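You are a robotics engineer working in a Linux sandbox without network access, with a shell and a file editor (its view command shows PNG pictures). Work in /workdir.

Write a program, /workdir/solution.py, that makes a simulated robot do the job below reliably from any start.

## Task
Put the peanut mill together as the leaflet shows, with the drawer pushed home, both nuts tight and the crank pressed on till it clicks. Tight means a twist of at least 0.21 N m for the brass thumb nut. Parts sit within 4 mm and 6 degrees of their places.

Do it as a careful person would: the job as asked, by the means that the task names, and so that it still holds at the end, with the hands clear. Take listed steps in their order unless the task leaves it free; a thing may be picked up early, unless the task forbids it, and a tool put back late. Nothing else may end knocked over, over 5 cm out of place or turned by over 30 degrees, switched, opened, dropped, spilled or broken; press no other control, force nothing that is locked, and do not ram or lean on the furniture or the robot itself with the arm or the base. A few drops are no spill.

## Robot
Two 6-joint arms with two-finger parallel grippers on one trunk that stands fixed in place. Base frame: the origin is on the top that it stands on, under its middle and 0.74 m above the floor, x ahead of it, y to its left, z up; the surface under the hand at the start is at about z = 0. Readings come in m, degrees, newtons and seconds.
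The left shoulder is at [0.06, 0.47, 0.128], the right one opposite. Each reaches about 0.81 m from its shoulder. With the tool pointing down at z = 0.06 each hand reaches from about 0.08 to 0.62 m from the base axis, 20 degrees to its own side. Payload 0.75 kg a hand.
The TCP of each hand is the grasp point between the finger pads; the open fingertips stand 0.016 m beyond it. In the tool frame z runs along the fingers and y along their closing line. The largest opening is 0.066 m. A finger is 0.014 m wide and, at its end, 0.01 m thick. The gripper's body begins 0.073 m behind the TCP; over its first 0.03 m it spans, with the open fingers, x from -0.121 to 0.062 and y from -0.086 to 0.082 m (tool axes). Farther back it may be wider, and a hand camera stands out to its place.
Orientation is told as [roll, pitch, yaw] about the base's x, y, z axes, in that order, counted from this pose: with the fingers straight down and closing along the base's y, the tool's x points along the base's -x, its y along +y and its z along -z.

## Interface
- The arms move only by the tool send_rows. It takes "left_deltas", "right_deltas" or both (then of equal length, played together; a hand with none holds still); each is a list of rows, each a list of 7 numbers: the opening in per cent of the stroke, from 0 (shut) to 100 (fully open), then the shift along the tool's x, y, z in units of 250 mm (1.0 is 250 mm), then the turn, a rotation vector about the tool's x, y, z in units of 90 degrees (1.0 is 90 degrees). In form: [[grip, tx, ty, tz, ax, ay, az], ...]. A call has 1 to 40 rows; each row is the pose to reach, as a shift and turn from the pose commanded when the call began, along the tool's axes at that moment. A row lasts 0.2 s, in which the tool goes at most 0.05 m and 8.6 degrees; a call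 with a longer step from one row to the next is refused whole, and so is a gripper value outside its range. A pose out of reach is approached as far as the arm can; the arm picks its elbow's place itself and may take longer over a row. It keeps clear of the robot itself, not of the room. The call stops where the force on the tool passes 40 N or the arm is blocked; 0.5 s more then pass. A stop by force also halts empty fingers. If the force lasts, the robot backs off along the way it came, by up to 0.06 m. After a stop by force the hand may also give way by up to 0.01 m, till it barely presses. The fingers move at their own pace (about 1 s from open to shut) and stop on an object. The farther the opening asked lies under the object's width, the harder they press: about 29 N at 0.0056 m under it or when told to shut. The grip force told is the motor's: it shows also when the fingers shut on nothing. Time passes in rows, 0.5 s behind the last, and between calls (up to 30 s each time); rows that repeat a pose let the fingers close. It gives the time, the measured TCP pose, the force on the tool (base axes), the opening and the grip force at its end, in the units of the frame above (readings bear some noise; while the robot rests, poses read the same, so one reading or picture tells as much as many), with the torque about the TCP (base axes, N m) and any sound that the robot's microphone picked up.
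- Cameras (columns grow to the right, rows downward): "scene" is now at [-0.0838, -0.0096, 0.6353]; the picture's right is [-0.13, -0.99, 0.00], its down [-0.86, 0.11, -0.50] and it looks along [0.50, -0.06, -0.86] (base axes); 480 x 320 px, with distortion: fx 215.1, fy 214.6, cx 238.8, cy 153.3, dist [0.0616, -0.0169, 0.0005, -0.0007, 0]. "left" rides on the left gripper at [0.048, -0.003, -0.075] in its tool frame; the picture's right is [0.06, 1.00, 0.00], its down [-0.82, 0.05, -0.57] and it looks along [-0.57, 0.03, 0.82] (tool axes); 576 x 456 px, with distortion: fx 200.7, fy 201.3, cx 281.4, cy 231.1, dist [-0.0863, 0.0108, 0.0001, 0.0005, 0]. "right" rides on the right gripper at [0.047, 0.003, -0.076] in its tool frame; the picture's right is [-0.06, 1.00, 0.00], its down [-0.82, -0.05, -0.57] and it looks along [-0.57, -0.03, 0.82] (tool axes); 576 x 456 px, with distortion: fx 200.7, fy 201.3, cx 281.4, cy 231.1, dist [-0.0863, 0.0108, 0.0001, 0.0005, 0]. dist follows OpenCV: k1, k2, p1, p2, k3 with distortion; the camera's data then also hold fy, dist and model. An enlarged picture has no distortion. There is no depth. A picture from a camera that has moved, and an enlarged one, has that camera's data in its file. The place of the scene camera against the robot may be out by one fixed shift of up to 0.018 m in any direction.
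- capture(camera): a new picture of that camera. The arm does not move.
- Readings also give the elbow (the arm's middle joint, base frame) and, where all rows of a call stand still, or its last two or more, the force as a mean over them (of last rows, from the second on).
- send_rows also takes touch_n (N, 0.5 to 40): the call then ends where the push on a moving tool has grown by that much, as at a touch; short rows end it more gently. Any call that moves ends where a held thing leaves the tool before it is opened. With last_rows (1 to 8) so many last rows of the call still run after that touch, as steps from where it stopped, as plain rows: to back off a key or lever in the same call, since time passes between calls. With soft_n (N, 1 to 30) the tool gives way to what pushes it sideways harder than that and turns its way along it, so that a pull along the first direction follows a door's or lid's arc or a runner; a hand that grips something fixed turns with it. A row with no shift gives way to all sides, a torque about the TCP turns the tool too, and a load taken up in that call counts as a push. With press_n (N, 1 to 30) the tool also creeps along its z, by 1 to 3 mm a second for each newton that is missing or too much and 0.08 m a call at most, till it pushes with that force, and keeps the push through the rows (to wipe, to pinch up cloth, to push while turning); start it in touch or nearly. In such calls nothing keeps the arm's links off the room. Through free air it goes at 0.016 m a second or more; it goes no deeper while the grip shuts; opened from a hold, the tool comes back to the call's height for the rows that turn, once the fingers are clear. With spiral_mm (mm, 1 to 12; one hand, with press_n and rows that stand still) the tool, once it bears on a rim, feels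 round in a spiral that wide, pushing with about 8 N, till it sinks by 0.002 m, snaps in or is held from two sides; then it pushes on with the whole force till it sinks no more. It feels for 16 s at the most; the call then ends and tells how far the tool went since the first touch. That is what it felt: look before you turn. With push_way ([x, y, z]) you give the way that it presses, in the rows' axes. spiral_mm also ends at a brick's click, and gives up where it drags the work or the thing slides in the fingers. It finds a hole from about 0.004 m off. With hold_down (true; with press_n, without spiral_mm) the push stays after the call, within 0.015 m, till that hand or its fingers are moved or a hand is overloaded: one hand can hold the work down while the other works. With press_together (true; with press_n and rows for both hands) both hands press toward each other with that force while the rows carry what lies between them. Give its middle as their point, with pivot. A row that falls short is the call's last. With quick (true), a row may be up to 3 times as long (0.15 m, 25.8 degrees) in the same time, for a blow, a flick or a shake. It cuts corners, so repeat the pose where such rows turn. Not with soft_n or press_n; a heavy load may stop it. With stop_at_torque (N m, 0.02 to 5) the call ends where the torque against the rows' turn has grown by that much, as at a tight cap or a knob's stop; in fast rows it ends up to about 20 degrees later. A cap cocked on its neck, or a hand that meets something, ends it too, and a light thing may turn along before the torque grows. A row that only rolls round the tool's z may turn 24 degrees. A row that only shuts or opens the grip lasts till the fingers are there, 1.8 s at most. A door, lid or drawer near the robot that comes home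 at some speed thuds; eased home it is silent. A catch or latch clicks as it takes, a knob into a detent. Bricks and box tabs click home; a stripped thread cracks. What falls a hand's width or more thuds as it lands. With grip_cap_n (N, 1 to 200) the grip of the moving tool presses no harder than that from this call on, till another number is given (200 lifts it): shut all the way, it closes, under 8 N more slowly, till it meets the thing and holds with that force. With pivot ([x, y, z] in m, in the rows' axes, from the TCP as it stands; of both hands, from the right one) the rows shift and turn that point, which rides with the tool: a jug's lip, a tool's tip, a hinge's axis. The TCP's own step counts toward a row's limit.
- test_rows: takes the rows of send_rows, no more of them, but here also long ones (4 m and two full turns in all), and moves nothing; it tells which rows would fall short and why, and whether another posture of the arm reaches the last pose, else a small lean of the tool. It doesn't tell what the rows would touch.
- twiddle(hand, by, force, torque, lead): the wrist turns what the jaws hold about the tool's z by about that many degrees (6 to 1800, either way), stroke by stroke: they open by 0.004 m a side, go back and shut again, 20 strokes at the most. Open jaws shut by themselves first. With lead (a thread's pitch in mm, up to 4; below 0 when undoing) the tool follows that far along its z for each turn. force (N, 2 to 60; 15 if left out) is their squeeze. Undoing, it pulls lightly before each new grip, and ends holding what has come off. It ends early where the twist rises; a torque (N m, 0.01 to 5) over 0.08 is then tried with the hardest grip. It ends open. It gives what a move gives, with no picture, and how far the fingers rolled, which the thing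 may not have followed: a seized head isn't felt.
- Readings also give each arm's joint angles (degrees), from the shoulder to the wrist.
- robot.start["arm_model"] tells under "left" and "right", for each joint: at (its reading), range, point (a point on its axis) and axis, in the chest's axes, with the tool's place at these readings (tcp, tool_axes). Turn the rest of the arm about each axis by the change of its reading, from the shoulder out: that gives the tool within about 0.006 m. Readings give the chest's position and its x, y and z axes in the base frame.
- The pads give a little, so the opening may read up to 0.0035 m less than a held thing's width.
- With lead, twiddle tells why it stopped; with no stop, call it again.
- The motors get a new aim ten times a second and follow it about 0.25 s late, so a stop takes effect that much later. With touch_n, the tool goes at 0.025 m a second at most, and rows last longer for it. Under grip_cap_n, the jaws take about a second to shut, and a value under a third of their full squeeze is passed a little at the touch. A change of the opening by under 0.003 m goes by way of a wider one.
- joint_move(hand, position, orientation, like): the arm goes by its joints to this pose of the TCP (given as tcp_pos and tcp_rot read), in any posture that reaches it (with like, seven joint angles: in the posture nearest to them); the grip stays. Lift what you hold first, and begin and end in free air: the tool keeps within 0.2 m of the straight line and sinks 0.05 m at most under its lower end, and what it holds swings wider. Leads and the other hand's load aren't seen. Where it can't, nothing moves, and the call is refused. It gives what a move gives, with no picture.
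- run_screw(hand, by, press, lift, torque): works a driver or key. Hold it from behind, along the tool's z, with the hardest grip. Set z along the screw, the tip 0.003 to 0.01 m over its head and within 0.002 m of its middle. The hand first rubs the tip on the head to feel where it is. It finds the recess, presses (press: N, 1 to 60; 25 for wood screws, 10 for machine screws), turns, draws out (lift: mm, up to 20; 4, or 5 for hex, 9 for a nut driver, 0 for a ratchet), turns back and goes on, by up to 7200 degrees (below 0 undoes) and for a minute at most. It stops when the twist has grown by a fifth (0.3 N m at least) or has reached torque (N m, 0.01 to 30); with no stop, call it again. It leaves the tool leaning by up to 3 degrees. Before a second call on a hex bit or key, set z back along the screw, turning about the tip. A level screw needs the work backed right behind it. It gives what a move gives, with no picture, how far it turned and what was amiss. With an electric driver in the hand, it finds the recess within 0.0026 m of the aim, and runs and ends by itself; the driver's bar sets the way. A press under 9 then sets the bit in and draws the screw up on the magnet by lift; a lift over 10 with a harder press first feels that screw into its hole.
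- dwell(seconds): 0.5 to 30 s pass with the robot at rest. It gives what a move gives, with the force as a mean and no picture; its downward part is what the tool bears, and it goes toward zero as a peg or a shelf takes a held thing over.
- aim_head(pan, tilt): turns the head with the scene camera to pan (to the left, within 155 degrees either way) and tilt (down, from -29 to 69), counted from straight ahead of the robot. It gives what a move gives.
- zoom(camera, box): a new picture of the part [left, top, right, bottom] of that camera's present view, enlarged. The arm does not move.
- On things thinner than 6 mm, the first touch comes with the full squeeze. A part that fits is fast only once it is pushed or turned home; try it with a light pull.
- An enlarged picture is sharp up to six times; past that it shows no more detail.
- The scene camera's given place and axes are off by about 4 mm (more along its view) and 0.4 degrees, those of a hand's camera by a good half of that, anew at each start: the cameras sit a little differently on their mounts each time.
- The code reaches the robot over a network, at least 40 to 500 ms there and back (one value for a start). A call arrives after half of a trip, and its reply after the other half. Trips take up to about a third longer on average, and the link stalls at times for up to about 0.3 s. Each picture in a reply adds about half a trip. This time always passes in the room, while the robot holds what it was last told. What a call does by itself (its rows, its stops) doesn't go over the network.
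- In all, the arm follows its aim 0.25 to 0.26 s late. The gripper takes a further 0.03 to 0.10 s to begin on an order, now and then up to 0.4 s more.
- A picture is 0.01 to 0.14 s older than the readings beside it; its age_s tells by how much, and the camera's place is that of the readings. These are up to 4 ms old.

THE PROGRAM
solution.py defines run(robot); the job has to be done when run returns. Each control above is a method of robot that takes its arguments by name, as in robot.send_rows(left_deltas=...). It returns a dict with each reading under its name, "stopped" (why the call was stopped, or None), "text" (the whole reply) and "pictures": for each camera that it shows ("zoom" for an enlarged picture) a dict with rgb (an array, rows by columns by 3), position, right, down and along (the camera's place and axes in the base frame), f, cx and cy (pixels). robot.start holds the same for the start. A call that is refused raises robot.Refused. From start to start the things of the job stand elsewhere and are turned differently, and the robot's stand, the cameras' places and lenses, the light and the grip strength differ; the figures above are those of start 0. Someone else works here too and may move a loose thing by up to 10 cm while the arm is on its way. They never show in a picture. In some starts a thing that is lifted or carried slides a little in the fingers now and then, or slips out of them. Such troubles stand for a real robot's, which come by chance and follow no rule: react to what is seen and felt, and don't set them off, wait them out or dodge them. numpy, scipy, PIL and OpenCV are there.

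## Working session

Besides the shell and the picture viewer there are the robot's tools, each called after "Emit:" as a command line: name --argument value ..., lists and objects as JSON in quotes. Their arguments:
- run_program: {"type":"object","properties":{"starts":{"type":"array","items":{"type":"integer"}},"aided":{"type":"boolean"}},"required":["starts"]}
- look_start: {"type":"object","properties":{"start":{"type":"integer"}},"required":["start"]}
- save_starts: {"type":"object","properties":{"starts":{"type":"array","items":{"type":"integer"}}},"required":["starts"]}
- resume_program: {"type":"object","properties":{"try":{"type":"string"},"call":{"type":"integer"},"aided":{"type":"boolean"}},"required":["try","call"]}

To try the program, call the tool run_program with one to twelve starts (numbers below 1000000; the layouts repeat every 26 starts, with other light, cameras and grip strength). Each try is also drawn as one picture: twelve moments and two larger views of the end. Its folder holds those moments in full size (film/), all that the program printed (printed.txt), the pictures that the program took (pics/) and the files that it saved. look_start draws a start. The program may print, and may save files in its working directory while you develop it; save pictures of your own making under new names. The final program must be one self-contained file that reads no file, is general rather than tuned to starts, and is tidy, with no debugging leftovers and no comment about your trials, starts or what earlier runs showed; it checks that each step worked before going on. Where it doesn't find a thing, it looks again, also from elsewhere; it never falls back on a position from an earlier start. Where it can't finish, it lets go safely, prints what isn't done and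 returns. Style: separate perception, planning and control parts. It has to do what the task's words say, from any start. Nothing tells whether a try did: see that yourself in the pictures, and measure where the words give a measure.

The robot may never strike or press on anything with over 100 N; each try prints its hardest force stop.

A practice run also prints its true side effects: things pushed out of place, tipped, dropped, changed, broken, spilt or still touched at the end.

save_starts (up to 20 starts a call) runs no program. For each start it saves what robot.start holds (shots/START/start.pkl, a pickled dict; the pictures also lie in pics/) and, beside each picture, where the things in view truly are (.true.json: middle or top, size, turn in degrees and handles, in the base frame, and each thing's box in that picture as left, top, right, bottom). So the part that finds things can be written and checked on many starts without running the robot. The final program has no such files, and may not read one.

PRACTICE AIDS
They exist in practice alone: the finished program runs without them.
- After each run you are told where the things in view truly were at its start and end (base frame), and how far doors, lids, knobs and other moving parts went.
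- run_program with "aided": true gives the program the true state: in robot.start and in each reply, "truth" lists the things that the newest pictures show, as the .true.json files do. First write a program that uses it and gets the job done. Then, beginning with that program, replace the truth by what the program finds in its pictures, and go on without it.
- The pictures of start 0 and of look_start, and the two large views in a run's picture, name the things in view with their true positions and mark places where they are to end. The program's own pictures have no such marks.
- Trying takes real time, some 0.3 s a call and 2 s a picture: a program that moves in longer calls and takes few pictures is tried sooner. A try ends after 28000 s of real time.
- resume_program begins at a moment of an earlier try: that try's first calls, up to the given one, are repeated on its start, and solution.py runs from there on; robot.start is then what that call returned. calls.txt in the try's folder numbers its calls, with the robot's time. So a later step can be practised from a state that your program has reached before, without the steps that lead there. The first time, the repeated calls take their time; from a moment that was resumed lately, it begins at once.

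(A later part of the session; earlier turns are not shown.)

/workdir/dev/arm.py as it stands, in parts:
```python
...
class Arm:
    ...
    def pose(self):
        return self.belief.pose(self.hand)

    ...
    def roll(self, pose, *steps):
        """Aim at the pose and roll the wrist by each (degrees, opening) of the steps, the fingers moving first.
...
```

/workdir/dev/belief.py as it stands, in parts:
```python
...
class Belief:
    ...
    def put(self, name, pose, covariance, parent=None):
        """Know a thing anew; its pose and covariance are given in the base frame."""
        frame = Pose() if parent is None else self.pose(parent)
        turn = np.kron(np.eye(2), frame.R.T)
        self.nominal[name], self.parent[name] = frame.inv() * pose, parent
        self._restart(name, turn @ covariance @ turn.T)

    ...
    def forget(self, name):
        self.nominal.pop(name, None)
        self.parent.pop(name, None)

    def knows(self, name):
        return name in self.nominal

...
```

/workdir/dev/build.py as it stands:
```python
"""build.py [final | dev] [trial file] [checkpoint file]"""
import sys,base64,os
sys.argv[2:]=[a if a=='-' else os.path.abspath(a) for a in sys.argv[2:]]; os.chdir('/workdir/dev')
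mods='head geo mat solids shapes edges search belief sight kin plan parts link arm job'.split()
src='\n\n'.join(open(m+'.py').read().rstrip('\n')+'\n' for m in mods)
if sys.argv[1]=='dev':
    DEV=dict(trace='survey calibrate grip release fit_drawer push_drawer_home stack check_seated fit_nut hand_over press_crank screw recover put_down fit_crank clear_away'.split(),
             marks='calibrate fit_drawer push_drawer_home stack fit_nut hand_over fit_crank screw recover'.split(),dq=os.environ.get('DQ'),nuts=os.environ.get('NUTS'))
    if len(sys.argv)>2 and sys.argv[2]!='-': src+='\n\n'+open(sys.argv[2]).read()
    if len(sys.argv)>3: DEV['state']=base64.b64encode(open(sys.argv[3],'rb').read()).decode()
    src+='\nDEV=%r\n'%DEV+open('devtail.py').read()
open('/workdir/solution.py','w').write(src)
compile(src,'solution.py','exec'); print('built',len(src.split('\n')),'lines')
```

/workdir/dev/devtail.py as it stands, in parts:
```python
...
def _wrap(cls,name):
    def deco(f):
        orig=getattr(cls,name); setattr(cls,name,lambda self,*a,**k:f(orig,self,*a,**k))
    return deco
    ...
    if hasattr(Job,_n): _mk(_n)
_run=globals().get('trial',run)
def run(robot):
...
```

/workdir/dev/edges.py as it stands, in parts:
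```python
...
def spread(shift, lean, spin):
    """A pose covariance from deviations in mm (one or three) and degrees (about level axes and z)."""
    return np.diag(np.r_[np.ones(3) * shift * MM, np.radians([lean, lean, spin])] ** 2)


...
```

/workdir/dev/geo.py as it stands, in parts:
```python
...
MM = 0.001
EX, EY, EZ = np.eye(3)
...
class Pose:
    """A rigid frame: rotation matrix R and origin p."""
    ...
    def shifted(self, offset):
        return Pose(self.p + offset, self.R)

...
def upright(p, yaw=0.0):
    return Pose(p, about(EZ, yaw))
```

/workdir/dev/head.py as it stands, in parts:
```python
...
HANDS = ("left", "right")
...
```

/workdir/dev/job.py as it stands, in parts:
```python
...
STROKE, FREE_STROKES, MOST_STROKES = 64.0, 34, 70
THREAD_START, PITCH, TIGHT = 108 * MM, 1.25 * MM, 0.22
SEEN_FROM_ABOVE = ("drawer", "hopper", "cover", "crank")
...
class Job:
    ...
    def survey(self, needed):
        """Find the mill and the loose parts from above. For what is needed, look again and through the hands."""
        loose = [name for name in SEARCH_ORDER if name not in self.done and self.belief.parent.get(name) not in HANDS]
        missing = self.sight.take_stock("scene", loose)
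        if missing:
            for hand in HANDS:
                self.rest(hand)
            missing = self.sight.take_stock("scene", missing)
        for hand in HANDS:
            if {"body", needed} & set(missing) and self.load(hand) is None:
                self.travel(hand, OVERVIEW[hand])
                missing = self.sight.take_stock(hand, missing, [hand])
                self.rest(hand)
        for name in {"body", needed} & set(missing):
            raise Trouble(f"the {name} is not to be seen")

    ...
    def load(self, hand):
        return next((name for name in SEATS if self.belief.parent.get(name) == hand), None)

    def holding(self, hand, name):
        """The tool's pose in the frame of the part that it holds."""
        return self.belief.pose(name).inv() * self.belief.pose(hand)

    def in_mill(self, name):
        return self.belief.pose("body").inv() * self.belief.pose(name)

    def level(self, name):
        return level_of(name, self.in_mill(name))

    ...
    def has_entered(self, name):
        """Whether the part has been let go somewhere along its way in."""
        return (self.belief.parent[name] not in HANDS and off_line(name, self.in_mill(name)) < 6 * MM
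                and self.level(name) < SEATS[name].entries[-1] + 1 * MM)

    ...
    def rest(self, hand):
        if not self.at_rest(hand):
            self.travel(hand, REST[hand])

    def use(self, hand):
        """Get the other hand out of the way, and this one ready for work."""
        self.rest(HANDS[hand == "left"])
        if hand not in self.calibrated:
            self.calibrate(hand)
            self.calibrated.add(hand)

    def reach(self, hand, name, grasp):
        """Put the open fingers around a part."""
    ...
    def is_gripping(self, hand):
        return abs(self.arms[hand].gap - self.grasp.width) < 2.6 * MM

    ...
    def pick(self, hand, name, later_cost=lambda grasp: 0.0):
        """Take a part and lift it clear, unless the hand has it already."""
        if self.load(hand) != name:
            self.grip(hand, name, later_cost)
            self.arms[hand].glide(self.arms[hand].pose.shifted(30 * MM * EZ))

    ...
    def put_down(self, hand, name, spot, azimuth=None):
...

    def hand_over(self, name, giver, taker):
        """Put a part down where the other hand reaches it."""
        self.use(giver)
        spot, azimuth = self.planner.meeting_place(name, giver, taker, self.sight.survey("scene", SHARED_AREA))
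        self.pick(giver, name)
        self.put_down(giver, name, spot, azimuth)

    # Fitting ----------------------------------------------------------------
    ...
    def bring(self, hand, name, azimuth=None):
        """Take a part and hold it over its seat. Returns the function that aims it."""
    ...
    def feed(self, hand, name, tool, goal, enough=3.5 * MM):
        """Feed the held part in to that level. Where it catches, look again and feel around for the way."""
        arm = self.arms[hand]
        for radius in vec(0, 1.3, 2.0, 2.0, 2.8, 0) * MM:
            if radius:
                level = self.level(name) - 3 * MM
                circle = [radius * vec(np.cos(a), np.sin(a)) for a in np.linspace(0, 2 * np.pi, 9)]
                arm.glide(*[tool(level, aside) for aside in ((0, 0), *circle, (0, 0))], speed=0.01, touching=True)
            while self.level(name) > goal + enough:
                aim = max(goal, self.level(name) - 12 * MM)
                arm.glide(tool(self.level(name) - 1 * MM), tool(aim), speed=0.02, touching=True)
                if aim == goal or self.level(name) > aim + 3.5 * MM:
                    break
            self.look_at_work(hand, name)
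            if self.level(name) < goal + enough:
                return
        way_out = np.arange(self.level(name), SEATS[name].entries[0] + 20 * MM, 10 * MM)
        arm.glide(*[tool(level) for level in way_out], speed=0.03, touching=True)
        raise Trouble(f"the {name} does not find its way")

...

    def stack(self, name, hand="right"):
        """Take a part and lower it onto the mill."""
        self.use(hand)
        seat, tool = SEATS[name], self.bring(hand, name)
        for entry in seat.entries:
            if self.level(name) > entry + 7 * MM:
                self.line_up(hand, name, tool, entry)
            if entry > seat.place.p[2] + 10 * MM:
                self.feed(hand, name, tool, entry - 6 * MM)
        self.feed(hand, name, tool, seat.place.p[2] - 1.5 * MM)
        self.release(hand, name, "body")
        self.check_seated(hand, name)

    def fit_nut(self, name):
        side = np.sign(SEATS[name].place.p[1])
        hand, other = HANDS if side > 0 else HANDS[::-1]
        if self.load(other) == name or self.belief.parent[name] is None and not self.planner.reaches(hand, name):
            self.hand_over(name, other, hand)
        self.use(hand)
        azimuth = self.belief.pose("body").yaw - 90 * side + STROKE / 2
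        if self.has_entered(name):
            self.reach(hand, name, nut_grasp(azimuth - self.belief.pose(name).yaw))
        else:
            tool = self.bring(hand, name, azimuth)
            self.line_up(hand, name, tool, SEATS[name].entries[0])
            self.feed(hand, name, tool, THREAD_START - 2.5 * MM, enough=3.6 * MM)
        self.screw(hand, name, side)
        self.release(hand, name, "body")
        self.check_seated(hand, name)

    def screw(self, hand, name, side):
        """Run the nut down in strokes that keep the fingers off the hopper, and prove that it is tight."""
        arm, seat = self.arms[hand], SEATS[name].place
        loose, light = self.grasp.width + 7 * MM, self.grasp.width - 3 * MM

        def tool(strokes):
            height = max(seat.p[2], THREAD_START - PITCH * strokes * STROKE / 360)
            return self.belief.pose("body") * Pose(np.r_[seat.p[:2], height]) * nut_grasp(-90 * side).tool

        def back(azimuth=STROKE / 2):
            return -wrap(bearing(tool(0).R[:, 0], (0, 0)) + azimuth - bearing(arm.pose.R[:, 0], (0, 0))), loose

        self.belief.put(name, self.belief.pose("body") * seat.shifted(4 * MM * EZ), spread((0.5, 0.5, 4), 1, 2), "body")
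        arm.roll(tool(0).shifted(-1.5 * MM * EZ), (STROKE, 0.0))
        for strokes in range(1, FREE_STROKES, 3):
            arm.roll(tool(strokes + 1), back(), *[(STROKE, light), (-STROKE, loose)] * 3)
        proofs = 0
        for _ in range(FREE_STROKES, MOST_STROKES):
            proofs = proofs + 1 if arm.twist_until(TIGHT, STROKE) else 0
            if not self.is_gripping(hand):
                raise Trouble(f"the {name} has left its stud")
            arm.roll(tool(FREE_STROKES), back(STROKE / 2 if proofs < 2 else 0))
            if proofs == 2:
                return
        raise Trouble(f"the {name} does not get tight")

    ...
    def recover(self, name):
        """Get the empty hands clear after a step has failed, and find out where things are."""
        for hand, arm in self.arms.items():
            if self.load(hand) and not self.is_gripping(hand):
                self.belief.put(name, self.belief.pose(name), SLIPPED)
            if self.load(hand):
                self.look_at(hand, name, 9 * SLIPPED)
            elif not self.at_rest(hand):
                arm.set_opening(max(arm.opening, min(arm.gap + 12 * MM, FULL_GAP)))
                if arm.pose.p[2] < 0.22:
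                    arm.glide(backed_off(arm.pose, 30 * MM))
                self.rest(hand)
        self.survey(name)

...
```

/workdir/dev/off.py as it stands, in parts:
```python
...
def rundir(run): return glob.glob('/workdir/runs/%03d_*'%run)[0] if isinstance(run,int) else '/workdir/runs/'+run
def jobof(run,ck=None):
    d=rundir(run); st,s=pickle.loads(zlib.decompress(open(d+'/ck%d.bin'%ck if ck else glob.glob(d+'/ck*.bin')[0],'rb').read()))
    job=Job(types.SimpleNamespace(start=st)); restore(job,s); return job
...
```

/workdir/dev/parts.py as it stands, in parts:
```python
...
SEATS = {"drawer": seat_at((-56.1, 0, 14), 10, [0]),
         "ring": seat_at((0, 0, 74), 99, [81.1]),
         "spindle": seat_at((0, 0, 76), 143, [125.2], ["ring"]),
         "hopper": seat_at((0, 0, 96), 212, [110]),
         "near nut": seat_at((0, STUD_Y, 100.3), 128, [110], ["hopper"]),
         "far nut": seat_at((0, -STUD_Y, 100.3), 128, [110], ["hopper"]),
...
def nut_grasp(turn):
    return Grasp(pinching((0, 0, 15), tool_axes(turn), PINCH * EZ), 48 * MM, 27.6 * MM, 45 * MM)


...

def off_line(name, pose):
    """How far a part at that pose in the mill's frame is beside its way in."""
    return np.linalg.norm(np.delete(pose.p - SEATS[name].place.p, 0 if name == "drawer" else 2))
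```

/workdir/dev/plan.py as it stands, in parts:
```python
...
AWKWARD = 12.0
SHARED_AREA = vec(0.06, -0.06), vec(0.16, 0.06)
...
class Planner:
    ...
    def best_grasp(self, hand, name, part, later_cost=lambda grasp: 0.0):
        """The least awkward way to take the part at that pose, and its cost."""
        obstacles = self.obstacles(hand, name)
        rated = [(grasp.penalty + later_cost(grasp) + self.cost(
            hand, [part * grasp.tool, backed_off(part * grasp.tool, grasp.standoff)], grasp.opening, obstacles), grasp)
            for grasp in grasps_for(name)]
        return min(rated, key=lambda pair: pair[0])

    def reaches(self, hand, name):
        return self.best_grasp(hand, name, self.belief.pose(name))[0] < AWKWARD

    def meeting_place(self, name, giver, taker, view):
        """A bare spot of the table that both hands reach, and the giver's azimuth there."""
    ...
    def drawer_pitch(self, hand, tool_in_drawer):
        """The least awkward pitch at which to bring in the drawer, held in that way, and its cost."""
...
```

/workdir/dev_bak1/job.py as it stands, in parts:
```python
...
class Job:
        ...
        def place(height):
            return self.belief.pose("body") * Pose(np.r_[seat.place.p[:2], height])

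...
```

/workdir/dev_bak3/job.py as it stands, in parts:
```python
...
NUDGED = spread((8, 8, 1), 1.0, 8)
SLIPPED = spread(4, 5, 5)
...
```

```bash
cd /workdir/dev; cat > sub.py <<'E'
def sub(f,a,b,n=1):
    f='/workdir/dev/'+f; s=open(f).read(); assert a in s,(f,a); open(f,'w').write(s.replace(a,b) if n==0 else s.replace(a,b,n))
E
python3 - <<'E'
from sub import sub
sub('job.py','''        way_out = np.arange(self.level(name), SEATS[name].entries[0] + 20 * MM, 10 * MM)
''','''        way_out = np.linspace(self.level(name), SEATS[name].hover, 6)
''')
sub('job.py','''            if self.load(hand) and not self.is_gripping(hand):
                self.belief.put(name, self.belief.pose(name), SLIPPED)
''','''            if self.load(hand) and not self.is_gripping(hand):
                self.belief.put(name, self.belief.pose("body") * fallen(name, self.in_mill(name)), SLIPPED, "body")
''')
sub('job.py','''                self.rest(hand)
        self.survey(name)
''','''                self.rest(hand)
        if self.belief.knows(name) and not self.is_held(name) and off_line(name, self.in_mill(name)) > 12 * MM:
            self.belief.forget(name)
        self.survey(name)
''')
sub('job.py','''name not in self.done and self.belief.parent.get(name) not in HANDS]''','''name not in self.done and not self.is_held(name)]''')
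sub('job.py','''        return (self.belief.parent[name] not in HANDS and off_line''','''        return (not self.is_held(name) and off_line''')
sub('job.py','''    def holding(self''','''    def is_held(self, name):
        return self.belief.parent.get(name) in HANDS

    def holding(self''')
sub('parts.py','''def off_line(''','''def fallen(name, pose):
    """Where a part ends if it leaves the fingers at that pose in the mill's frame and is over its place."""
    return pose if name == "drawer" else Pose(np.r_[pose.p[:2], SEATS[name].place.p[2]], pose.R)


def off_line(''')
sub('job.py','''    def stack(self, name, hand="right"):
        """Take a part and lower it onto the mill."""
''','''    def stack(self, name):
        """Take a part and lower it onto the mill."""
        hand = self.able_hand(name, "right")
''')
sub('job.py','''        hand, other = HANDS if side > 0 else HANDS[::-1]
        if self.load(other) == name or self.belief.parent[name] is None and not self.planner.reaches(hand, name):
            self.hand_over(name, other, hand)
        self.use(hand)
        azimuth = self.belief.pose("body").yaw - 90 * side + STROKE / 2
        if self.has_entered(name):
            self.reach(hand, name, nut_grasp(azimuth - self.belief.pose(name).yaw))
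        else:
            tool = self.bring(hand, name, azimuth)
''','''        hand, inward = "left" if side > 0 else "right", self.belief.pose("body").yaw - 90 * side
        if self.has_entered(name):
            self.use(hand)
            self.reach(hand, name, nut_grasp(inward - self.belief.pose(name).yaw))
        else:
            self.hand_over(name, hand)
            tool = self.bring(hand, name, inward + STROKE / 2)
''')
sub('job.py','''    def hand_over(self, name, giver, taker):
        """Put a part down where the other hand reaches it."""
        self.use(giver)
        spot, azimuth = self.planner.meeting_place(name, giver, taker, self.sight.survey("scene", SHARED_AREA))
        self.pick(giver, name)
        self.put_down(giver, name, spot, azimuth)
''','''    def able_hand(self, name, liked):
        """The hand that holds the part or reaches it; the liked one if both do."""
        if self.is_held(name):
            return self.belief.parent[name]
        return min(HANDS, key=lambda hand: self.planner.best_grasp(hand, name, self.belief.pose(name))[0]
                   - AWKWARD * (hand == liked))

    def hand_over(self, name, taker):
        """Get a hand ready to take a part. If it lies too far off, the other hand puts it down within reach."""
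        giver = self.able_hand(name, taker)
        if giver != taker:
            self.use(giver)
            spot, azimuth = self.planner.meeting_place(name, giver, taker, self.sight.survey("scene", SHARED_AREA))
            self.pick(giver, name)
            self.put_down(giver, name, spot, azimuth)
        self.use(taker)
''')
sub('plan.py','''    def reaches(self, hand, name):
        return self.best_grasp(hand, name, self.belief.pose(name))[0] < AWKWARD

''','')
sub('job.py','''        self.belief.put(name, self.belief.pose("body") * seat.shifted(4 * MM * EZ), spread((0.5, 0.5, 4), 1, 2), "body")
        arm.roll(tool(0).shifted(-1.5 * MM * EZ), (STROKE, 0.0))
        for strokes in range(1, FREE_STROKES, 3):
''','''        made = 1 if self.load(hand) else max(1, round((THREAD_START - self.level(name)) / DESCENT))
        if self.load(hand):
            arm.roll(tool(0).shifted(-1.5 * MM * EZ), (STROKE, 0.0))
        self.belief.put(name, self.belief.pose("body") * seat.shifted(4 * MM * EZ), spread((0.5, 0.5, 4), 1, 2), "body")
        for strokes in range(min(made, FREE_STROKES - 3), FREE_STROKES, 3):
''')
sub('job.py','THREAD_START - PITCH * strokes * STROKE / 360)','THREAD_START - strokes * DESCENT)')
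sub('job.py','THREAD_START, PITCH, TIGHT = 108 * MM, 1.25 * MM, 0.22','THREAD_START, DESCENT, TIGHT = 108 * MM, 1.25 * MM * STROKE / 360, 0.22')
sub('devtail.py','''_run=globals()''','''@_wrap(Job,'attempt')
def _(orig,self,step,name):
    if name in self.done: self.done.remove(name); return
    return orig(self,step,name)
_run=globals()''')
E
cd ..; python3 dev/build.py dev
cat > /tmp/o.py <<'E'
import sys; sys.path.insert(0,"/workdir/dev"); from off import *
for st in (0,2,3,4,5,6,7,8,9,10,11,12):
    run='026_start%d'%st; cks=sorted(int(os.path.basename(f)[2:-4]) for f in glob.glob(rundir(run)+'/ck*.bin'))
    job=jobof(run,cks[0]); b=job.belief; t=time.time()
    if st==10: b.put('body',b.pose('body')*upright((0,0,0),180),NUDGED)
    c,g=job.planner.best_grasp('left','drawer',b.pose('drawer'),lambda g:job.planner.drawer_pitch('left',g.tool)[0])
    print(st,p6(b.pose('body')),'cost %.1f'%c,'side',np.sign(g.tool.p[1]),'lean %.0f'%np.degrees(np.arcsin(g.tool.R[0,2])),job.planner.drawer_pitch('left',g.tool),'%.1fs'%(time.time()-t),
       [job.able_hand(n,h)[0] for n,h in (('near nut','left'),('far nut','right'),('ring','right'),('spindle','right'),('hopper','right'),('cover','right'))])
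E
python3 /tmp/o.py
```

```text
built 1992 lines
0 [232.8  64.6   0. ] [-0.  -0.  -0.2] cost 0.2 side 1.0 lean 12 (np.float64(0.0), 0) 1.4s ['l', 'l', 'r', 'r', 'r', 'r']
2 [249.8  46.1   0. ] [-0.  0. -9.] cost 0.9 side -1.0 lean 0 (np.float64(0.5510204081632769), 0) 1.3s ['l', 'l', 'r', 'r', 'r', 'r']
3 [240.4  25.2   0.1] [-0.  -0.  -5.8] cost 0.9 side -1.0 lean 0 (np.float64(0.5510204081632819), 0) 1.2s ['l', 'l', 'r', 'r', 'r', 'r']
4 [233.1  80.8   0.1] [-0.  -0.  -2.8] cost 0.2 side 1.0 lean 12 (np.float64(0.0), 0) 1.4s ['l', 'l', 'r', 'r', 'r', 'r']
5 [214.1  41.6   0. ] [0.  0.  8.3] cost 7.0 side 1.0 lean 12 (np.float64(6.79290319826668), 40) 1.4s ['l', 'l', 'r', 'r', 'r', 'r']
6 [240.8  62.7   0.1] [-0.  -0.  -9.1] cost 0.2 side 1.0 lean 12 (np.float64(0.0), 0) 1.2s ['l', 'l', 'r', 'r', 'r', 'r']
7 [253.7  36.8   0.1] [ 0.  -0.  -9.9] cost 0.2 side 1.0 lean 12 (np.float64(0.0), 0) 1.3s ['l', 'l', 'r', 'r', 'r', 'r']
8 [246.4  65.6   0. ] [ 0.  -0.  -6.4] cost 0.9 side -1.0 lean 0 (np.float64(0.5510204081632701), 0) 1.4s ['l', 'l', 'r', 'r', 'r', 'r']
9 [255.5  47.    0. ] [  0.   -0.  -12.7] cost 0.2 side 1.0 lean 12 (np.float64(0.0), 0) 1.6s ['l', 'l', 'r', 'r', 'r', 'r']
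10 [244.6  63.9   0. ] [  0.   -0.  -15.3] cost 0.6 side 1.0 lean 0 (np.float64(0.5510204081632905), 0) 1.2s ['l', 'l', 'r', 'r', 'r', 'r']
11 [239.3  34.8   0. ] [-0.  -0.   1.2] cost 1.0 side 1.0 lean 12 (np.float64(0.75), 15) 1.5s ['l', 'l', 'r', 'r', 'r', 'r']
12 [227.4  66.6   0. ] [ 0.  -0.  -9.4] cost 0.9 side -1.0 lean 0 (np.float64(0.5510204081632768), 0) 1.3s ['l', 'l', 'r', 'r', 'r', 'r']
```

Emit:
run_program --starts '[2,5,7,8,9,10,11,26,27,29,30,32]' --aided true

```text
start 2: the program ran to its end; ended at 1022 s after 268 calls; force stops 0; side effects: none; picture: runs/029_start2/film.png
truly, at the start (base frame, m): peanut mill body middle [0.244, 0.037, 0.063], turned -99.0 degrees; mill drawer middle [0.15, 0.311, 0.027], turned -86.0 degrees; grinding ring middle [0.052, -0.17, 0.015], turned -90.0 degrees; grinding spindle middle [0.15, -0.32, 0.063], turned -90.0 degrees; mill hopper middle [0.25, -0.23, 0.032], turned -90.0 degrees; hopper cover middle [0.15, -0.2, 0.017], turned -90.0 degrees; brass thumb nut middle [0.031, 0.335, 0.013], turned -86.0 degrees; brass thumb nut middle [0.036, 0.271, 0.013], turned -86.0 degrees; mill crank middle [0.06, -0.287, 0.031], turned -90.0 degrees; finished pastry roll middle [0.465, 0.44, 0.014], turned -87.0 degrees; small brown tray middle [0.495, 0.44, 0.011], turned -90.0 degrees; finished pastry roll middle [0.523, 0.44, 0.014], turned -94.0 degrees; large pastry sheet middle [0.444, -0.42, 0.016]; blue pastry board middle [0.48, -0.42, 0.008], turned -90.0 degrees; mill parts tray middle [0.15, -0.24, 0.017], turned -90.0 degrees; drawer tray middle [0.118, 0.308, 0.007], turned -86.0 degrees
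truly, at the end (base frame, m): peanut mill body middle [0.244, 0.037, 0.063], turned -99.0 degrees; mill drawer middle [0.231, 0.038, 0.037], turned -99.0 degrees; grinding ring middle [0.255, 0.035, 0.085], turned -20.0 degrees; mill hopper middle [0.254, 0.036, 0.124], turned -99.0 degrees; hopper cover middle [0.254, 0.035, 0.158], turned -21.0 degrees; brass thumb nut middle [0.267, 0.117, 0.11], turned -78.0 degrees; brass thumb nut middle [0.241, -0.045, 0.11], turned 11.0 degrees; mill crank middle [0.248, -0.002, 0.206], turned -99.0 degrees; large pastry sheet middle [0.444, -0.42, 0.016]; finished pastry roll middle [0.465, 0.44, 0.014], turned -87.0 degrees; blue pastry board middle [0.48, -0.42, 0.008], turned -90.0 degrees; small brown tray middle [0.495, 0.44, 0.011], turned -90.0 degrees; mill parts tray middle [0.15, -0.24, 0.017], turned -90.0 degrees; drawer tray middle [0.118, 0.308, 0.007], turned -86.0 degrees; finished pastry roll middle [0.523, 0.44, 0.014], turned -94.0 degrees; peanut mill leaflet middle [0.513, 0.0, 0.133], turned -94.0 degrees
The mill is put together.

start 5: the program ran to its end; ended at 188 s after 64 calls; force stops 0; side effects: none; picture: runs/029_start5/film.png
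truly, at the start (base frame, m): peanut mill body middle [0.207, 0.044, 0.063], turned -82.0 degrees; mill drawer middle [0.173, 0.281, 0.027], turned -87.0 degrees; grinding ring middle [0.067, -0.161, 0.015], turned -91.0 degrees; grinding spindle middle [0.161, -0.313, 0.063], turned -91.0 degrees; mill hopper middle [0.263, -0.225, 0.032], turned -91.0 degrees; hopper cover middle [0.164, -0.193, 0.017], turned -91.0 degrees; brass thumb nut middle [0.054, 0.306, 0.013], turned -87.0 degrees; brass thumb nut middle [0.058, 0.242, 0.013], turned -87.0 degrees; mill crank middle [0.072, -0.278, 0.031], turned -91.0 degrees; peanut mill leaflet middle [0.494, 0.076, 0.133], turned -85.0 degrees; mill parts tray middle [0.163, -0.233, 0.017], turned -91.0 degrees; large pastry sheet middle [0.444, -0.42, 0.016]; blue pastry board middle [0.48, -0.42, 0.008], turned -90.0 degrees; drawer tray middle [0.141, 0.279, 0.007], turned -87.0 degrees
truly, at the end (base frame, m): peanut mill body middle [0.207, 0.044, 0.063], turned -82.0 degrees; mill drawer middle [0.147, 0.035, 0.037], turned -82.0 degrees; grinding ring middle [0.067, -0.161, 0.015], turned -91.0 degrees; grinding spindle middle [0.161, -0.313, 0.063], turned -91.0 degrees; mill hopper middle [0.263, -0.225, 0.032], turned -91.0 degrees; hopper cover middle [0.164, -0.193, 0.017], turned -91.0 degrees; brass thumb nut middle [0.054, 0.306, 0.013], turned -87.0 degrees; brass thumb nut middle [0.058, 0.242, 0.013], turned -87.0 degrees; mill crank middle [0.072, -0.278, 0.031], turned -91.0 degrees; large pastry sheet middle [0.444, -0.42, 0.016]; finished pastry roll middle [0.465, 0.44, 0.014], turned -87.0 degrees; mill parts tray middle [0.163, -0.233, 0.017], turned -91.0 degrees; blue pastry board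 middle [0.48, -0.42, 0.008], turned -90.0 degrees; small brown tray middle [0.495, 0.44, 0.011], turned -90.0 degrees; drawer tray middle [0.141, 0.279, 0.007], turned -87.0 degrees; finished pastry roll middle [0.523, 0.44, 0.014], turned -94.0 degrees
Stopped, because the drawer is not where it was. Not fitted: drawer, ring, spindle, hopper, near nut, far nut, cover, crank

start 7: the program ran to its end; ended at 988 s after 273 calls; force stops 0; side effects: none; picture: runs/029_start7/film.png
truly, at the start (base frame, m): peanut mill body middle [0.238, 0.037, 0.063], turned -100.0 degrees; mill drawer middle [0.261, 0.286, 0.027], turned -95.0 degrees; grinding ring middle [0.052, -0.17, 0.015], turned -90.0 degrees; grinding spindle middle [0.15, -0.32, 0.063], turned -90.0 degrees; mill hopper middle [0.25, -0.23, 0.032], turned -90.0 degrees; hopper cover middle [0.15, -0.2, 0.017], turned -90.0 degrees; brass thumb nut middle [0.148, 0.329, 0.013], turned -95.0 degrees; brass thumb nut middle [0.142, 0.265, 0.013], turned -95.0 degrees; mill crank middle [0.06, -0.287, 0.031], turned -90.0 degrees; peanut mill leaflet middle [0.514, -0.015, 0.133], turned -94.0 degrees; large pastry sheet middle [0.444, -0.42, 0.016]; mill parts tray middle [0.15, -0.24, 0.017], turned -90.0 degrees; blue pastry board middle [0.48, -0.42, 0.008], turned -90.0 degrees; drawer tray middle [0.229, 0.289, 0.007], turned -95.0 degrees
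truly, at the end (base frame, m): peanut mill body middle [0.238, 0.037, 0.063], turned -100.0 degrees; mill drawer middle [0.225, 0.037, 0.037], turned -100.0 degrees; grinding ring middle [0.248, 0.035, 0.085], turned -21.0 degrees; mill hopper middle [0.249, 0.035, 0.124], turned -100.0 degrees; hopper cover middle [0.248, 0.035, 0.158], turned -20.0 degrees; brass thumb nut middle [0.262, 0.116, 0.11], turned -103.0 degrees; brass thumb nut middle [0.234, -0.046, 0.11], turned -2.0 degrees; mill crank middle [0.242, -0.002, 0.206], turned -99.0 degrees; drawer tray middle [0.229, 0.289, 0.007], turned -95.0 degrees; large pastry sheet middle [0.444, -0.42, 0.016]; finished pastry roll middle [0.464, 0.44, 0.014], turned -87.0 degrees; blue pastry board middle [0.48, -0.42, 0.008], turned -90.0 degrees; mill parts tray middle [0.15, -0.24, 0.017], turned -90.0 degrees; small brown tray middle [0.495, 0.44, 0.011], turned -90.0 degrees; finished pastry roll middle [0.522, 0.44, 0.014], turned -94.0 degrees; peanut mill leaflet middle [0.514, -0.015, 0.133], turned -94.0 degrees
The mill is put together.

start 8: the program ran to its end; ended at 977 s after 270 calls; force stops 0; side effects: none; picture: runs/029_start8/film.png
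truly, at the start (base frame, m): peanut mill body middle [0.241, 0.064, 0.063], turned -96.0 degrees; mill drawer middle [0.128, 0.303, 0.027], turned -88.0 degrees; grinding ring middle [0.07, -0.163, 0.015], turned -85.0 degrees; grinding spindle middle [0.18, -0.304, 0.063], turned -85.0 degrees; mill hopper middle [0.272, -0.206, 0.032], turned -85.0 degrees; hopper cover middle [0.17, -0.184, 0.017], turned -85.0 degrees; brass thumb nut middle [0.01, 0.33, 0.013], turned -88.0 degrees; brass thumb nut middle [0.012, 0.266, 0.013], turned -88.0 degrees; mill crank middle [0.087, -0.279, 0.031], turned -85.0 degrees; peanut mill leaflet middle [0.513, 0.001, 0.133], turned -92.0 degrees; mill parts tray middle [0.173, -0.224, 0.017], turned -85.0 degrees; large pastry sheet middle [0.444, -0.42, 0.016]; blue pastry board middle [0.48, -0.42, 0.008], turned -90.0 degrees; drawer tray middle [0.096, 0.302, 0.007], turned -88.0 degrees
truly, at the end (base frame, m): peanut mill body middle [0.241, 0.064, 0.063], turned -96.0 degrees; mill drawer middle [0.229, 0.064, 0.037], turned -96.0 degrees; grinding ring middle [0.251, 0.063, 0.085], turned -14.0 degrees; grinding spindle middle [0.251, 0.062, 0.135], turned -135.0 degrees; mill hopper middle [0.251, 0.063, 0.124], turned -96.0 degrees; hopper cover middle [0.252, 0.062, 0.158], turned -14.0 degrees; brass thumb nut middle [0.242, -0.019, 0.11], turned 117.0 degrees; brass thumb nut middle [0.26, 0.144, 0.11], turned -173.0 degrees; mill crank middle [0.248, 0.025, 0.206], turned -96.0 degrees; large pastry sheet middle [0.444, -0.42, 0.016]; finished pastry roll middle [0.465, 0.44, 0.014], turned -87.0 degrees; mill parts tray middle [0.173, -0.224, 0.017], turned -85.0 degrees; blue pastry board middle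 [0.48, -0.42, 0.008], turned -90.0 degrees; small brown tray middle [0.495, 0.44, 0.011], turned -90.0 degrees; finished pastry roll middle [0.523, 0.44, 0.014], turned -94.0 degrees; drawer tray middle [0.096, 0.302, 0.007], turned -88.0 degrees
The mill is put together.

start 9: the program ran to its end; ended at 958 s after 290 calls; force stops 0; side effects: none; picture: runs/029_start9/film.png
truly, at the start (base frame, m): peanut mill body middle [0.234, 0.051, 0.063], turned -103.0 degrees; mill drawer middle [0.228, 0.317, 0.027], turned -81.0 degrees; grinding ring middle [0.052, -0.17, 0.015], turned -90.0 degrees; grinding spindle middle [0.15, -0.32, 0.063], turned -90.0 degrees; mill hopper middle [0.25, -0.23, 0.032], turned -90.0 degrees; hopper cover middle [0.15, -0.2, 0.017], turned -90.0 degrees; brass thumb nut middle [0.107, 0.33, 0.013], turned -81.0 degrees; brass thumb nut middle [0.118, 0.267, 0.013], turned -81.0 degrees; mill crank middle [0.06, -0.287, 0.031], turned -90.0 degrees; peanut mill leaflet middle [0.506, 0.074, 0.133], turned -91.0 degrees; mill parts tray middle [0.15, -0.24, 0.017], turned -90.0 degrees; large pastry sheet middle [0.444, -0.42, 0.016]; blue pastry board middle [0.48, -0.42, 0.008], turned -90.0 degrees; drawer tray middle [0.197, 0.312, 0.007], turned -81.0 degrees
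truly, at the end (base frame, m): peanut mill body middle [0.234, 0.051, 0.063], turned -103.0 degrees; mill drawer middle [0.221, 0.052, 0.037], turned -103.0 degrees; grinding ring middle [0.244, 0.049, 0.085], turned -20.0 degrees; grinding spindle middle [0.243, 0.048, 0.135], turned -156.0 degrees; mill hopper middle [0.244, 0.048, 0.124], turned -103.0 degrees; hopper cover middle [0.242, 0.048, 0.158], turned -20.0 degrees; brass thumb nut middle [0.262, 0.128, 0.11], turned -96.0 degrees; brass thumb nut middle [0.226, -0.032, 0.11], turned 14.0 degrees; mill crank middle [0.235, 0.012, 0.206], turned -102.0 degrees; drawer tray middle [0.197, 0.312, 0.007], turned -81.0 degrees; large pastry sheet middle [0.444, -0.42, 0.016]; finished pastry roll middle [0.465, 0.44, 0.014], turned -87.0 degrees; blue pastry board middle [0.48, -0.42, 0.008], turned -90.0 degrees; mill parts tray middle [0.15, -0.24, 0.017], turned -90.0 degrees; small brown tray middle [0.495, 0.44, 0.011], turned -90.0 degrees; finished pastry roll middle [0.523, 0.44, 0.014], turned -94.0 degrees
The mill is put together.

start 10: the program ran to its end; ended at 999 s after 296 calls; force stops 0; side effects: none; picture: runs/029_start10/film.png
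truly, at the start (base frame, m): peanut mill body middle [0.233, 0.058, 0.063], turned -105.0 degrees; mill drawer middle [0.163, 0.283, 0.027], turned -88.0 degrees; grinding ring middle [0.045, -0.159, 0.015], turned -92.0 degrees; grinding spindle middle [0.137, -0.313, 0.063], turned -92.0 degrees; mill hopper middle [0.24, -0.227, 0.032], turned -92.0 degrees; hopper cover middle [0.142, -0.193, 0.017], turned -92.0 degrees; brass thumb nut middle [0.045, 0.312, 0.013], turned -88.0 degrees; brass thumb nut middle [0.047, 0.248, 0.013], turned -88.0 degrees; mill crank middle [0.048, -0.276, 0.031], turned -92.0 degrees; finished pastry roll middle [0.465, 0.44, 0.014], turned -87.0 degrees; small brown tray middle [0.495, 0.44, 0.011], turned -90.0 degrees; finished pastry roll middle [0.523, 0.44, 0.014], turned -94.0 degrees; large pastry sheet middle [0.444, -0.42, 0.016]; mill parts tray middle [0.14, -0.233, 0.017], turned -92.0 degrees; blue pastry board middle [0.48, -0.42, 0.008], turned -90.0 degrees; peanut mill leaflet middle [0.504, 0.04, 0.133], turned -93.0 degrees
truly, at the end (base frame, m): peanut mill body middle [0.233, 0.058, 0.063], turned -105.0 degrees; mill drawer middle [0.22, 0.061, 0.037], turned -105.0 degrees; grinding ring middle [0.242, 0.055, 0.085], turned -23.0 degrees; mill hopper middle [0.243, 0.056, 0.124], turned -106.0 degrees; hopper cover middle [0.242, 0.055, 0.158], turned -26.0 degrees; brass thumb nut middle [0.264, 0.135, 0.11], turned -77.0 degrees; brass thumb nut middle [0.221, -0.024, 0.11], turned 7.0 degrees; mill crank middle [0.232, 0.019, 0.206], turned -105.0 degrees; large pastry sheet middle [0.444, -0.42, 0.016]; finished pastry roll middle [0.465, 0.44, 0.014], turned -87.0 degrees; blue pastry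 board middle [0.48, -0.42, 0.008], turned -90.0 degrees; small brown tray middle [0.495, 0.44, 0.011], turned -90.0 degrees; drawer tray middle [0.131, 0.282, 0.007], turned -88.0 degrees; mill parts tray middle [0.14, -0.233, 0.017], turned -92.0 degrees; finished pastry roll middle [0.523, 0.44, 0.014], turned -94.0 degrees; peanut mill leaflet middle [0.504, 0.04, 0.133], turned -93.0 degrees
The mill is put together.

start 11: the program ran to its end; ended at 961 s after 275 calls; force stops 0; side effects: none; picture: runs/029_start11/film.png
truly, at the start (base frame, m): peanut mill body middle [0.227, 0.034, 0.063], turned -89.0 degrees; mill drawer middle [0.241, 0.302, 0.027], turned -99.0 degrees; grinding ring middle [0.057, -0.166, 0.015], turned -93.0 degrees; grinding spindle middle [0.148, -0.32, 0.063], turned -93.0 degrees; mill hopper middle [0.252, -0.235, 0.032], turned -93.0 degrees; hopper cover middle [0.154, -0.201, 0.017], turned -93.0 degrees; brass thumb nut middle [0.13, 0.353, 0.013], turned -99.0 degrees; brass thumb nut middle [0.12, 0.289, 0.013], turned -99.0 degrees; mill crank middle [0.059, -0.283, 0.031], turned -93.0 degrees; peanut mill leaflet middle [0.516, 0.011, 0.133], turned -86.0 degrees; mill parts tray middle [0.152, -0.241, 0.017], turned -93.0 degrees; large pastry sheet middle [0.444, -0.42, 0.016]; blue pastry board middle [0.48, -0.42, 0.008], turned -90.0 degrees; drawer tray middle [0.209, 0.307, 0.007], turned -99.0 degrees
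truly, at the end (base frame, m): peanut mill body middle [0.227, 0.034, 0.063], turned -89.0 degrees; mill drawer middle [0.215, 0.033, 0.037], turned -89.0 degrees; grinding ring middle [0.238, 0.035, 0.085], turned -22.0 degrees; grinding spindle middle [0.237, 0.034, 0.135], turned -157.0 degrees; mill hopper middle [0.237, 0.035, 0.124], turned -89.0 degrees; hopper cover middle [0.237, 0.034, 0.158], turned -26.0 degrees; brass thumb nut middle [0.236, 0.116, 0.11], turned -114.0 degrees; brass thumb nut middle [0.239, -0.047, 0.11], turned 4.0 degrees; mill crank middle [0.238, -0.002, 0.206], turned -88.0 degrees; drawer tray middle [0.209, 0.308, 0.007], turned -99.0 degrees; large pastry sheet middle [0.444, -0.42, 0.016]; finished pastry roll middle [0.464, 0.44, 0.014], turned -87.0 degrees; blue pastry board middle [0.48, -0.42, 0.008], turned -90.0 degrees; mill parts tray middle [0.152, -0.241, 0.017], turned -93.0 degrees; small brown tray middle [0.495, 0.44, 0.011], turned -90.0 degrees; finished pastry roll middle [0.522, 0.44, 0.014], turned -94.0 degrees
The mill is put together.

start 26: the program ran to its end; ended at 1020 s after 284 calls; force stops 0; side effects: none; picture: runs/029_start26/film.png
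truly, at the start (base frame, m): peanut mill body middle [0.223, 0.069, 0.063], turned -90.0 degrees; mill drawer middle [0.256, 0.291, 0.027], turned -88.0 degrees; grinding ring middle [0.053, -0.169, 0.015], turned -88.0 degrees; grinding spindle middle [0.157, -0.315, 0.063], turned -88.0 degrees; mill hopper middle [0.253, -0.221, 0.032], turned -88.0 degrees; hopper cover middle [0.152, -0.195, 0.017], turned -88.0 degrees; brass thumb nut middle [0.138, 0.319, 0.013], turned -88.0 degrees; brass thumb nut middle [0.14, 0.255, 0.013], turned -88.0 degrees; mill crank middle [0.065, -0.286, 0.031], turned -88.0 degrees; finished pastry roll middle [0.465, 0.44, 0.014], turned -87.0 degrees; small brown tray middle [0.495, 0.44, 0.011], turned -90.0 degrees; finished pastry roll middle [0.523, 0.44, 0.014], turned -94.0 degrees; mill parts tray middle [0.153, -0.235, 0.017], turned -88.0 degrees; peanut mill leaflet middle [0.507, -0.04, 0.133], turned -92.0 degrees; drawer tray middle [0.224, 0.289, 0.007], turned -88.0 degrees; large pastry sheet middle [0.444, -0.42, 0.016]
truly, at the end (base frame, m): peanut mill body middle [0.223, 0.069, 0.063], turned -90.0 degrees; mill drawer middle [0.21, 0.067, 0.037], turned -90.0 degrees; grinding ring middle [0.233, 0.069, 0.085], turned -16.0 degrees; mill hopper middle [0.233, 0.07, 0.124], turned -90.0 degrees; hopper cover middle [0.232, 0.069, 0.158], turned -15.0 degrees; brass thumb nut middle [0.232, -0.014, 0.11], turned 31.0 degrees; brass thumb nut middle [0.233, 0.15, 0.11], turned -164.0 degrees; mill crank middle [0.233, 0.033, 0.207], turned -89.0 degrees; drawer tray middle [0.224, 0.289, 0.007], turned -88.0 degrees; large pastry sheet middle [0.444, -0.42, 0.016]; finished pastry roll middle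 [0.465, 0.44, 0.014], turned -87.0 degrees; blue pastry board middle [0.48, -0.42, 0.008], turned -90.0 degrees; mill parts tray middle [0.153, -0.235, 0.017], turned -88.0 degrees; small brown tray middle [0.495, 0.44, 0.011], turned -90.0 degrees; finished pastry roll middle [0.523, 0.44, 0.014], turned -94.0 degrees; peanut mill leaflet middle [0.507, -0.04, 0.133], turned -92.0 degrees
The mill is put together.

start 27: the program ran to its end; ended at 992 s after 287 calls; force stops 0; side effects: none; picture: runs/029_start27/film.png
truly, at the start (base frame, m): peanut mill body middle [0.236, 0.06, 0.063], turned -77.0 degrees; mill drawer middle [0.214, 0.291, 0.027], turned -85.0 degrees; grinding ring middle [0.067, -0.158, 0.015], turned -98.0 degrees; grinding spindle middle [0.144, -0.32, 0.063], turned -98.0 degrees; mill hopper middle [0.255, -0.244, 0.032], turned -98.0 degrees; hopper cover middle [0.16, -0.201, 0.017], turned -98.0 degrees; brass thumb nut middle [0.095, 0.313, 0.013], turned -85.0 degrees; brass thumb nut middle [0.1, 0.249, 0.013], turned -85.0 degrees; mill crank middle [0.06, -0.275, 0.031], turned -98.0 degrees; peanut mill leaflet middle [0.453, 0.084, 0.133], turned -90.0 degrees; mill parts tray middle [0.155, -0.241, 0.017], turned -98.0 degrees; large pastry sheet middle [0.444, -0.42, 0.016]; blue pastry board middle [0.48, -0.42, 0.008], turned -90.0 degrees; drawer tray middle [0.182, 0.288, 0.007], turned -85.0 degrees
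truly, at the end (base frame, m): peanut mill body middle [0.235, 0.06, 0.063], turned -77.0 degrees; mill drawer middle [0.223, 0.057, 0.037], turned -77.0 degrees; grinding ring middle [0.245, 0.061, 0.085], turned -27.0 degrees; grinding spindle middle [0.246, 0.061, 0.135], turned -176.0 degrees; mill hopper middle [0.246, 0.063, 0.124], turned -77.0 degrees; hopper cover middle [0.246, 0.062, 0.158], turned -27.0 degrees; brass thumb nut middle [0.264, -0.018, 0.11], turned 76.0 degrees; brass thumb nut middle [0.227, 0.142, 0.11], turned -151.0 degrees; mill crank middle [0.254, 0.026, 0.206], turned -77.0 degrees; large pastry sheet middle [0.444, -0.42, 0.016]; finished pastry roll middle [0.465, 0.44, 0.014], turned -87.0 degrees; drawer tray middle [0.182, 0.288, 0.007], turned -85.0 degrees; blue pastry board middle [0.48, -0.42, 0.008], turned -90.0 degrees; mill parts tray middle [0.155, -0.24, 0.017], turned -98.0 degrees; small brown tray middle [0.495, 0.44, 0.011], turned -90.0 degrees; finished pastry roll middle [0.523, 0.44, 0.014], turned -94.0 degrees
The mill is put together.

start 29: the program ran to its end; ended at 1031 s after 283 calls; force stops 0; side effects: none; picture: runs/029_start29/film.png
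truly, at the start (base frame, m): peanut mill body middle [0.226, 0.03, 0.063], turned -95.0 degrees; mill drawer middle [0.129, 0.293, 0.027], turned -90.0 degrees; grinding ring middle [0.052, -0.17, 0.015], turned -90.0 degrees; grinding spindle middle [0.15, -0.32, 0.063], turned -90.0 degrees; mill hopper middle [0.25, -0.23, 0.032], turned -90.0 degrees; hopper cover middle [0.15, -0.2, 0.017], turned -90.0 degrees; brass thumb nut middle [0.012, 0.324, 0.013], turned -90.0 degrees; brass thumb nut middle [0.012, 0.26, 0.013], turned -90.0 degrees; mill crank middle [0.06, -0.287, 0.031], turned -90.0 degrees; finished pastry roll middle [0.465, 0.44, 0.014], turned -87.0 degrees; mill parts tray middle [0.15, -0.24, 0.017], turned -90.0 degrees; large pastry sheet middle [0.444, -0.42, 0.016]; small brown tray middle [0.495, 0.44, 0.011], turned -90.0 degrees; finished pastry roll middle [0.523, 0.44, 0.014], turned -94.0 degrees; blue pastry board middle [0.48, -0.42, 0.008], turned -90.0 degrees; drawer tray middle [0.097, 0.293, 0.007], turned -90.0 degrees
truly, at the end (base frame, m): peanut mill body middle [0.226, 0.03, 0.063], turned -95.0 degrees; mill drawer middle [0.214, 0.03, 0.037], turned -95.0 degrees; grinding ring middle [0.235, 0.03, 0.085], turned -19.0 degrees; mill hopper middle [0.237, 0.029, 0.124], turned -95.0 degrees; hopper cover middle [0.236, 0.029, 0.158], turned -19.0 degrees; brass thumb nut middle [0.229, -0.052, 0.11], turned 112.0 degrees; brass thumb nut middle [0.243, 0.111, 0.11], turned -171.0 degrees; mill crank middle [0.233, -0.008, 0.206], turned -95.0 degrees; large pastry sheet middle [0.444, -0.42, 0.016]; finished pastry roll middle [0.465, 0.44, 0.014], turned -87.0 degrees; blue pastry board middle [0.48, -0.42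, 0.008], turned -90.0 degrees; mill parts tray middle [0.15, -0.24, 0.017], turned -90.0 degrees; small brown tray middle [0.495, 0.44, 0.011], turned -90.0 degrees; finished pastry roll middle [0.523, 0.44, 0.014], turned -94.0 degrees; drawer tray middle [0.097, 0.293, 0.007], turned -90.0 degrees; peanut mill leaflet middle [0.506, 0.03, 0.133], turned -85.0 degrees
The mill is put together.

start 30: the program ran to its end; ended at 923 s after 272 calls; force stops 0; side effects: none; picture: runs/029_start30/film.png
truly, at the start (base frame, m): peanut mill body middle [0.223, 0.073, 0.063], turned -93.0 degrees; mill drawer middle [0.244, 0.319, 0.027], turned -84.0 degrees; grinding ring middle [0.06, -0.163, 0.015], turned -87.0 degrees; grinding spindle middle [0.165, -0.309, 0.063], turned -87.0 degrees; mill hopper middle [0.261, -0.214, 0.032], turned -87.0 degrees; hopper cover middle [0.159, -0.189, 0.017], turned -87.0 degrees; brass thumb nut middle [0.124, 0.338, 0.013], turned -84.0 degrees; brass thumb nut middle [0.131, 0.275, 0.013], turned -84.0 degrees; mill crank middle [0.073, -0.28, 0.031], turned -87.0 degrees; peanut mill leaflet middle [0.508, 0.047, 0.133], turned -94.0 degrees; mill parts tray middle [0.161, -0.229, 0.017], turned -87.0 degrees; drawer tray middle [0.212, 0.316, 0.007], turned -84.0 degrees; large pastry sheet middle [0.444, -0.42, 0.016]; blue pastry board middle [0.48, -0.42, 0.008], turned -90.0 degrees
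truly, at the end (base frame, m): peanut mill body middle [0.223, 0.073, 0.063], turned -93.0 degrees; mill drawer middle [0.211, 0.072, 0.037], turned -93.0 degrees; grinding ring middle [0.234, 0.073, 0.085], turned -15.0 degrees; grinding spindle middle [0.234, 0.073, 0.135], turned -150.0 degrees; mill hopper middle [0.233, 0.074, 0.124], turned -92.0 degrees; hopper cover middle [0.234, 0.073, 0.158], turned -13.0 degrees; brass thumb nut middle [0.237, 0.155, 0.11], turned -102.0 degrees; brass thumb nut middle [0.23, -0.009, 0.11], turned 28.0 degrees; mill crank middle [0.233, 0.037, 0.207], turned -91.0 degrees; drawer tray middle [0.212, 0.316, 0.007], turned -84.0 degrees; large pastry sheet middle [0.444, -0.42, 0.016]; finished pastry roll middle [0.465, 0.44, 0.014], turned -87.0 degrees; blue pastry board middle [0.48, -0.42, 0.008], turned -90.0 degrees; mill parts tray middle [0.161, -0.229, 0.017], turned -87.0 degrees; small brown tray middle [0.495, 0.44, 0.011], turned -90.0 degrees; finished pastry roll middle [0.523, 0.44, 0.014], turned -94.0 degrees
The mill is put together.

start 32: the program ran to its end; ended at 507 s after 168 calls; force stops 0; side effects: none; picture: runs/029_start32/film.png
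truly, at the start (base frame, m): peanut mill body middle [0.234, 0.06, 0.063], turned -99.0 degrees; mill drawer middle [0.262, 0.312, 0.027], turned -86.0 degrees; grinding ring middle [0.036, -0.164, 0.015], turned -88.0 degrees; grinding spindle middle [0.14, -0.31, 0.063], turned -88.0 degrees; mill hopper middle [0.237, -0.216, 0.032], turned -88.0 degrees; hopper cover middle [0.136, -0.19, 0.017], turned -88.0 degrees; brass thumb nut middle [0.143, 0.335, 0.013], turned -86.0 degrees; brass thumb nut middle [0.148, 0.272, 0.013], turned -86.0 degrees; mill crank middle [0.049, -0.28, 0.031], turned -88.0 degrees; finished pastry roll middle [0.465, 0.44, 0.014], turned -87.0 degrees; small brown tray middle [0.495, 0.44, 0.011], turned -90.0 degrees; finished pastry roll middle [0.523, 0.44, 0.014], turned -94.0 degrees; large pastry sheet middle [0.444, -0.42, 0.016]; mill parts tray middle [0.137, -0.23, 0.017], turned -88.0 degrees; blue pastry board middle [0.48, -0.42, 0.008], turned -90.0 degrees; drawer tray middle [0.23, 0.31, 0.007], turned -86.0 degrees
truly, at the end (base frame, m): peanut mill body middle [0.236, 0.058, 0.063], turned -98.0 degrees; mill drawer middle [0.224, 0.059, 0.037], turned -98.0 degrees; grinding ring middle [0.036, -0.164, 0.015], turned -88.0 degrees; grinding spindle middle [0.14, -0.31, 0.063], turned -88.0 degrees; mill hopper middle [0.237, -0.216, 0.032], turned -88.0 degrees; hopper cover middle [0.136, -0.19, 0.017], turned -88.0 degrees; brass thumb nut middle [0.143, 0.335, 0.013], turned -86.0 degrees; brass thumb nut middle [0.148, 0.272, 0.013], turned -86.0 degrees; mill crank middle [0.049, -0.28, 0.031], turned -88.0 degrees; drawer tray middle [0.23, 0.31, 0.007], turned -86.0 degrees; large pastry sheet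 middle [0.444, -0.42, 0.016]; finished pastry roll middle [0.465, 0.44, 0.014], turned -87.0 degrees; blue pastry board middle [0.48, -0.42, 0.008], turned -90.0 degrees; small brown tray middle [0.495, 0.44, 0.011], turned -90.0 degrees; finished pastry roll middle [0.523, 0.44, 0.014], turned -94.0 degrees; mill parts tray middle [0.137, -0.23, 0.017], turned -88.0 degrees
Stopped, because the ring is not where it was. Not fitted: ring, spindle, hopper, near nut, far nut, cover, crank
```

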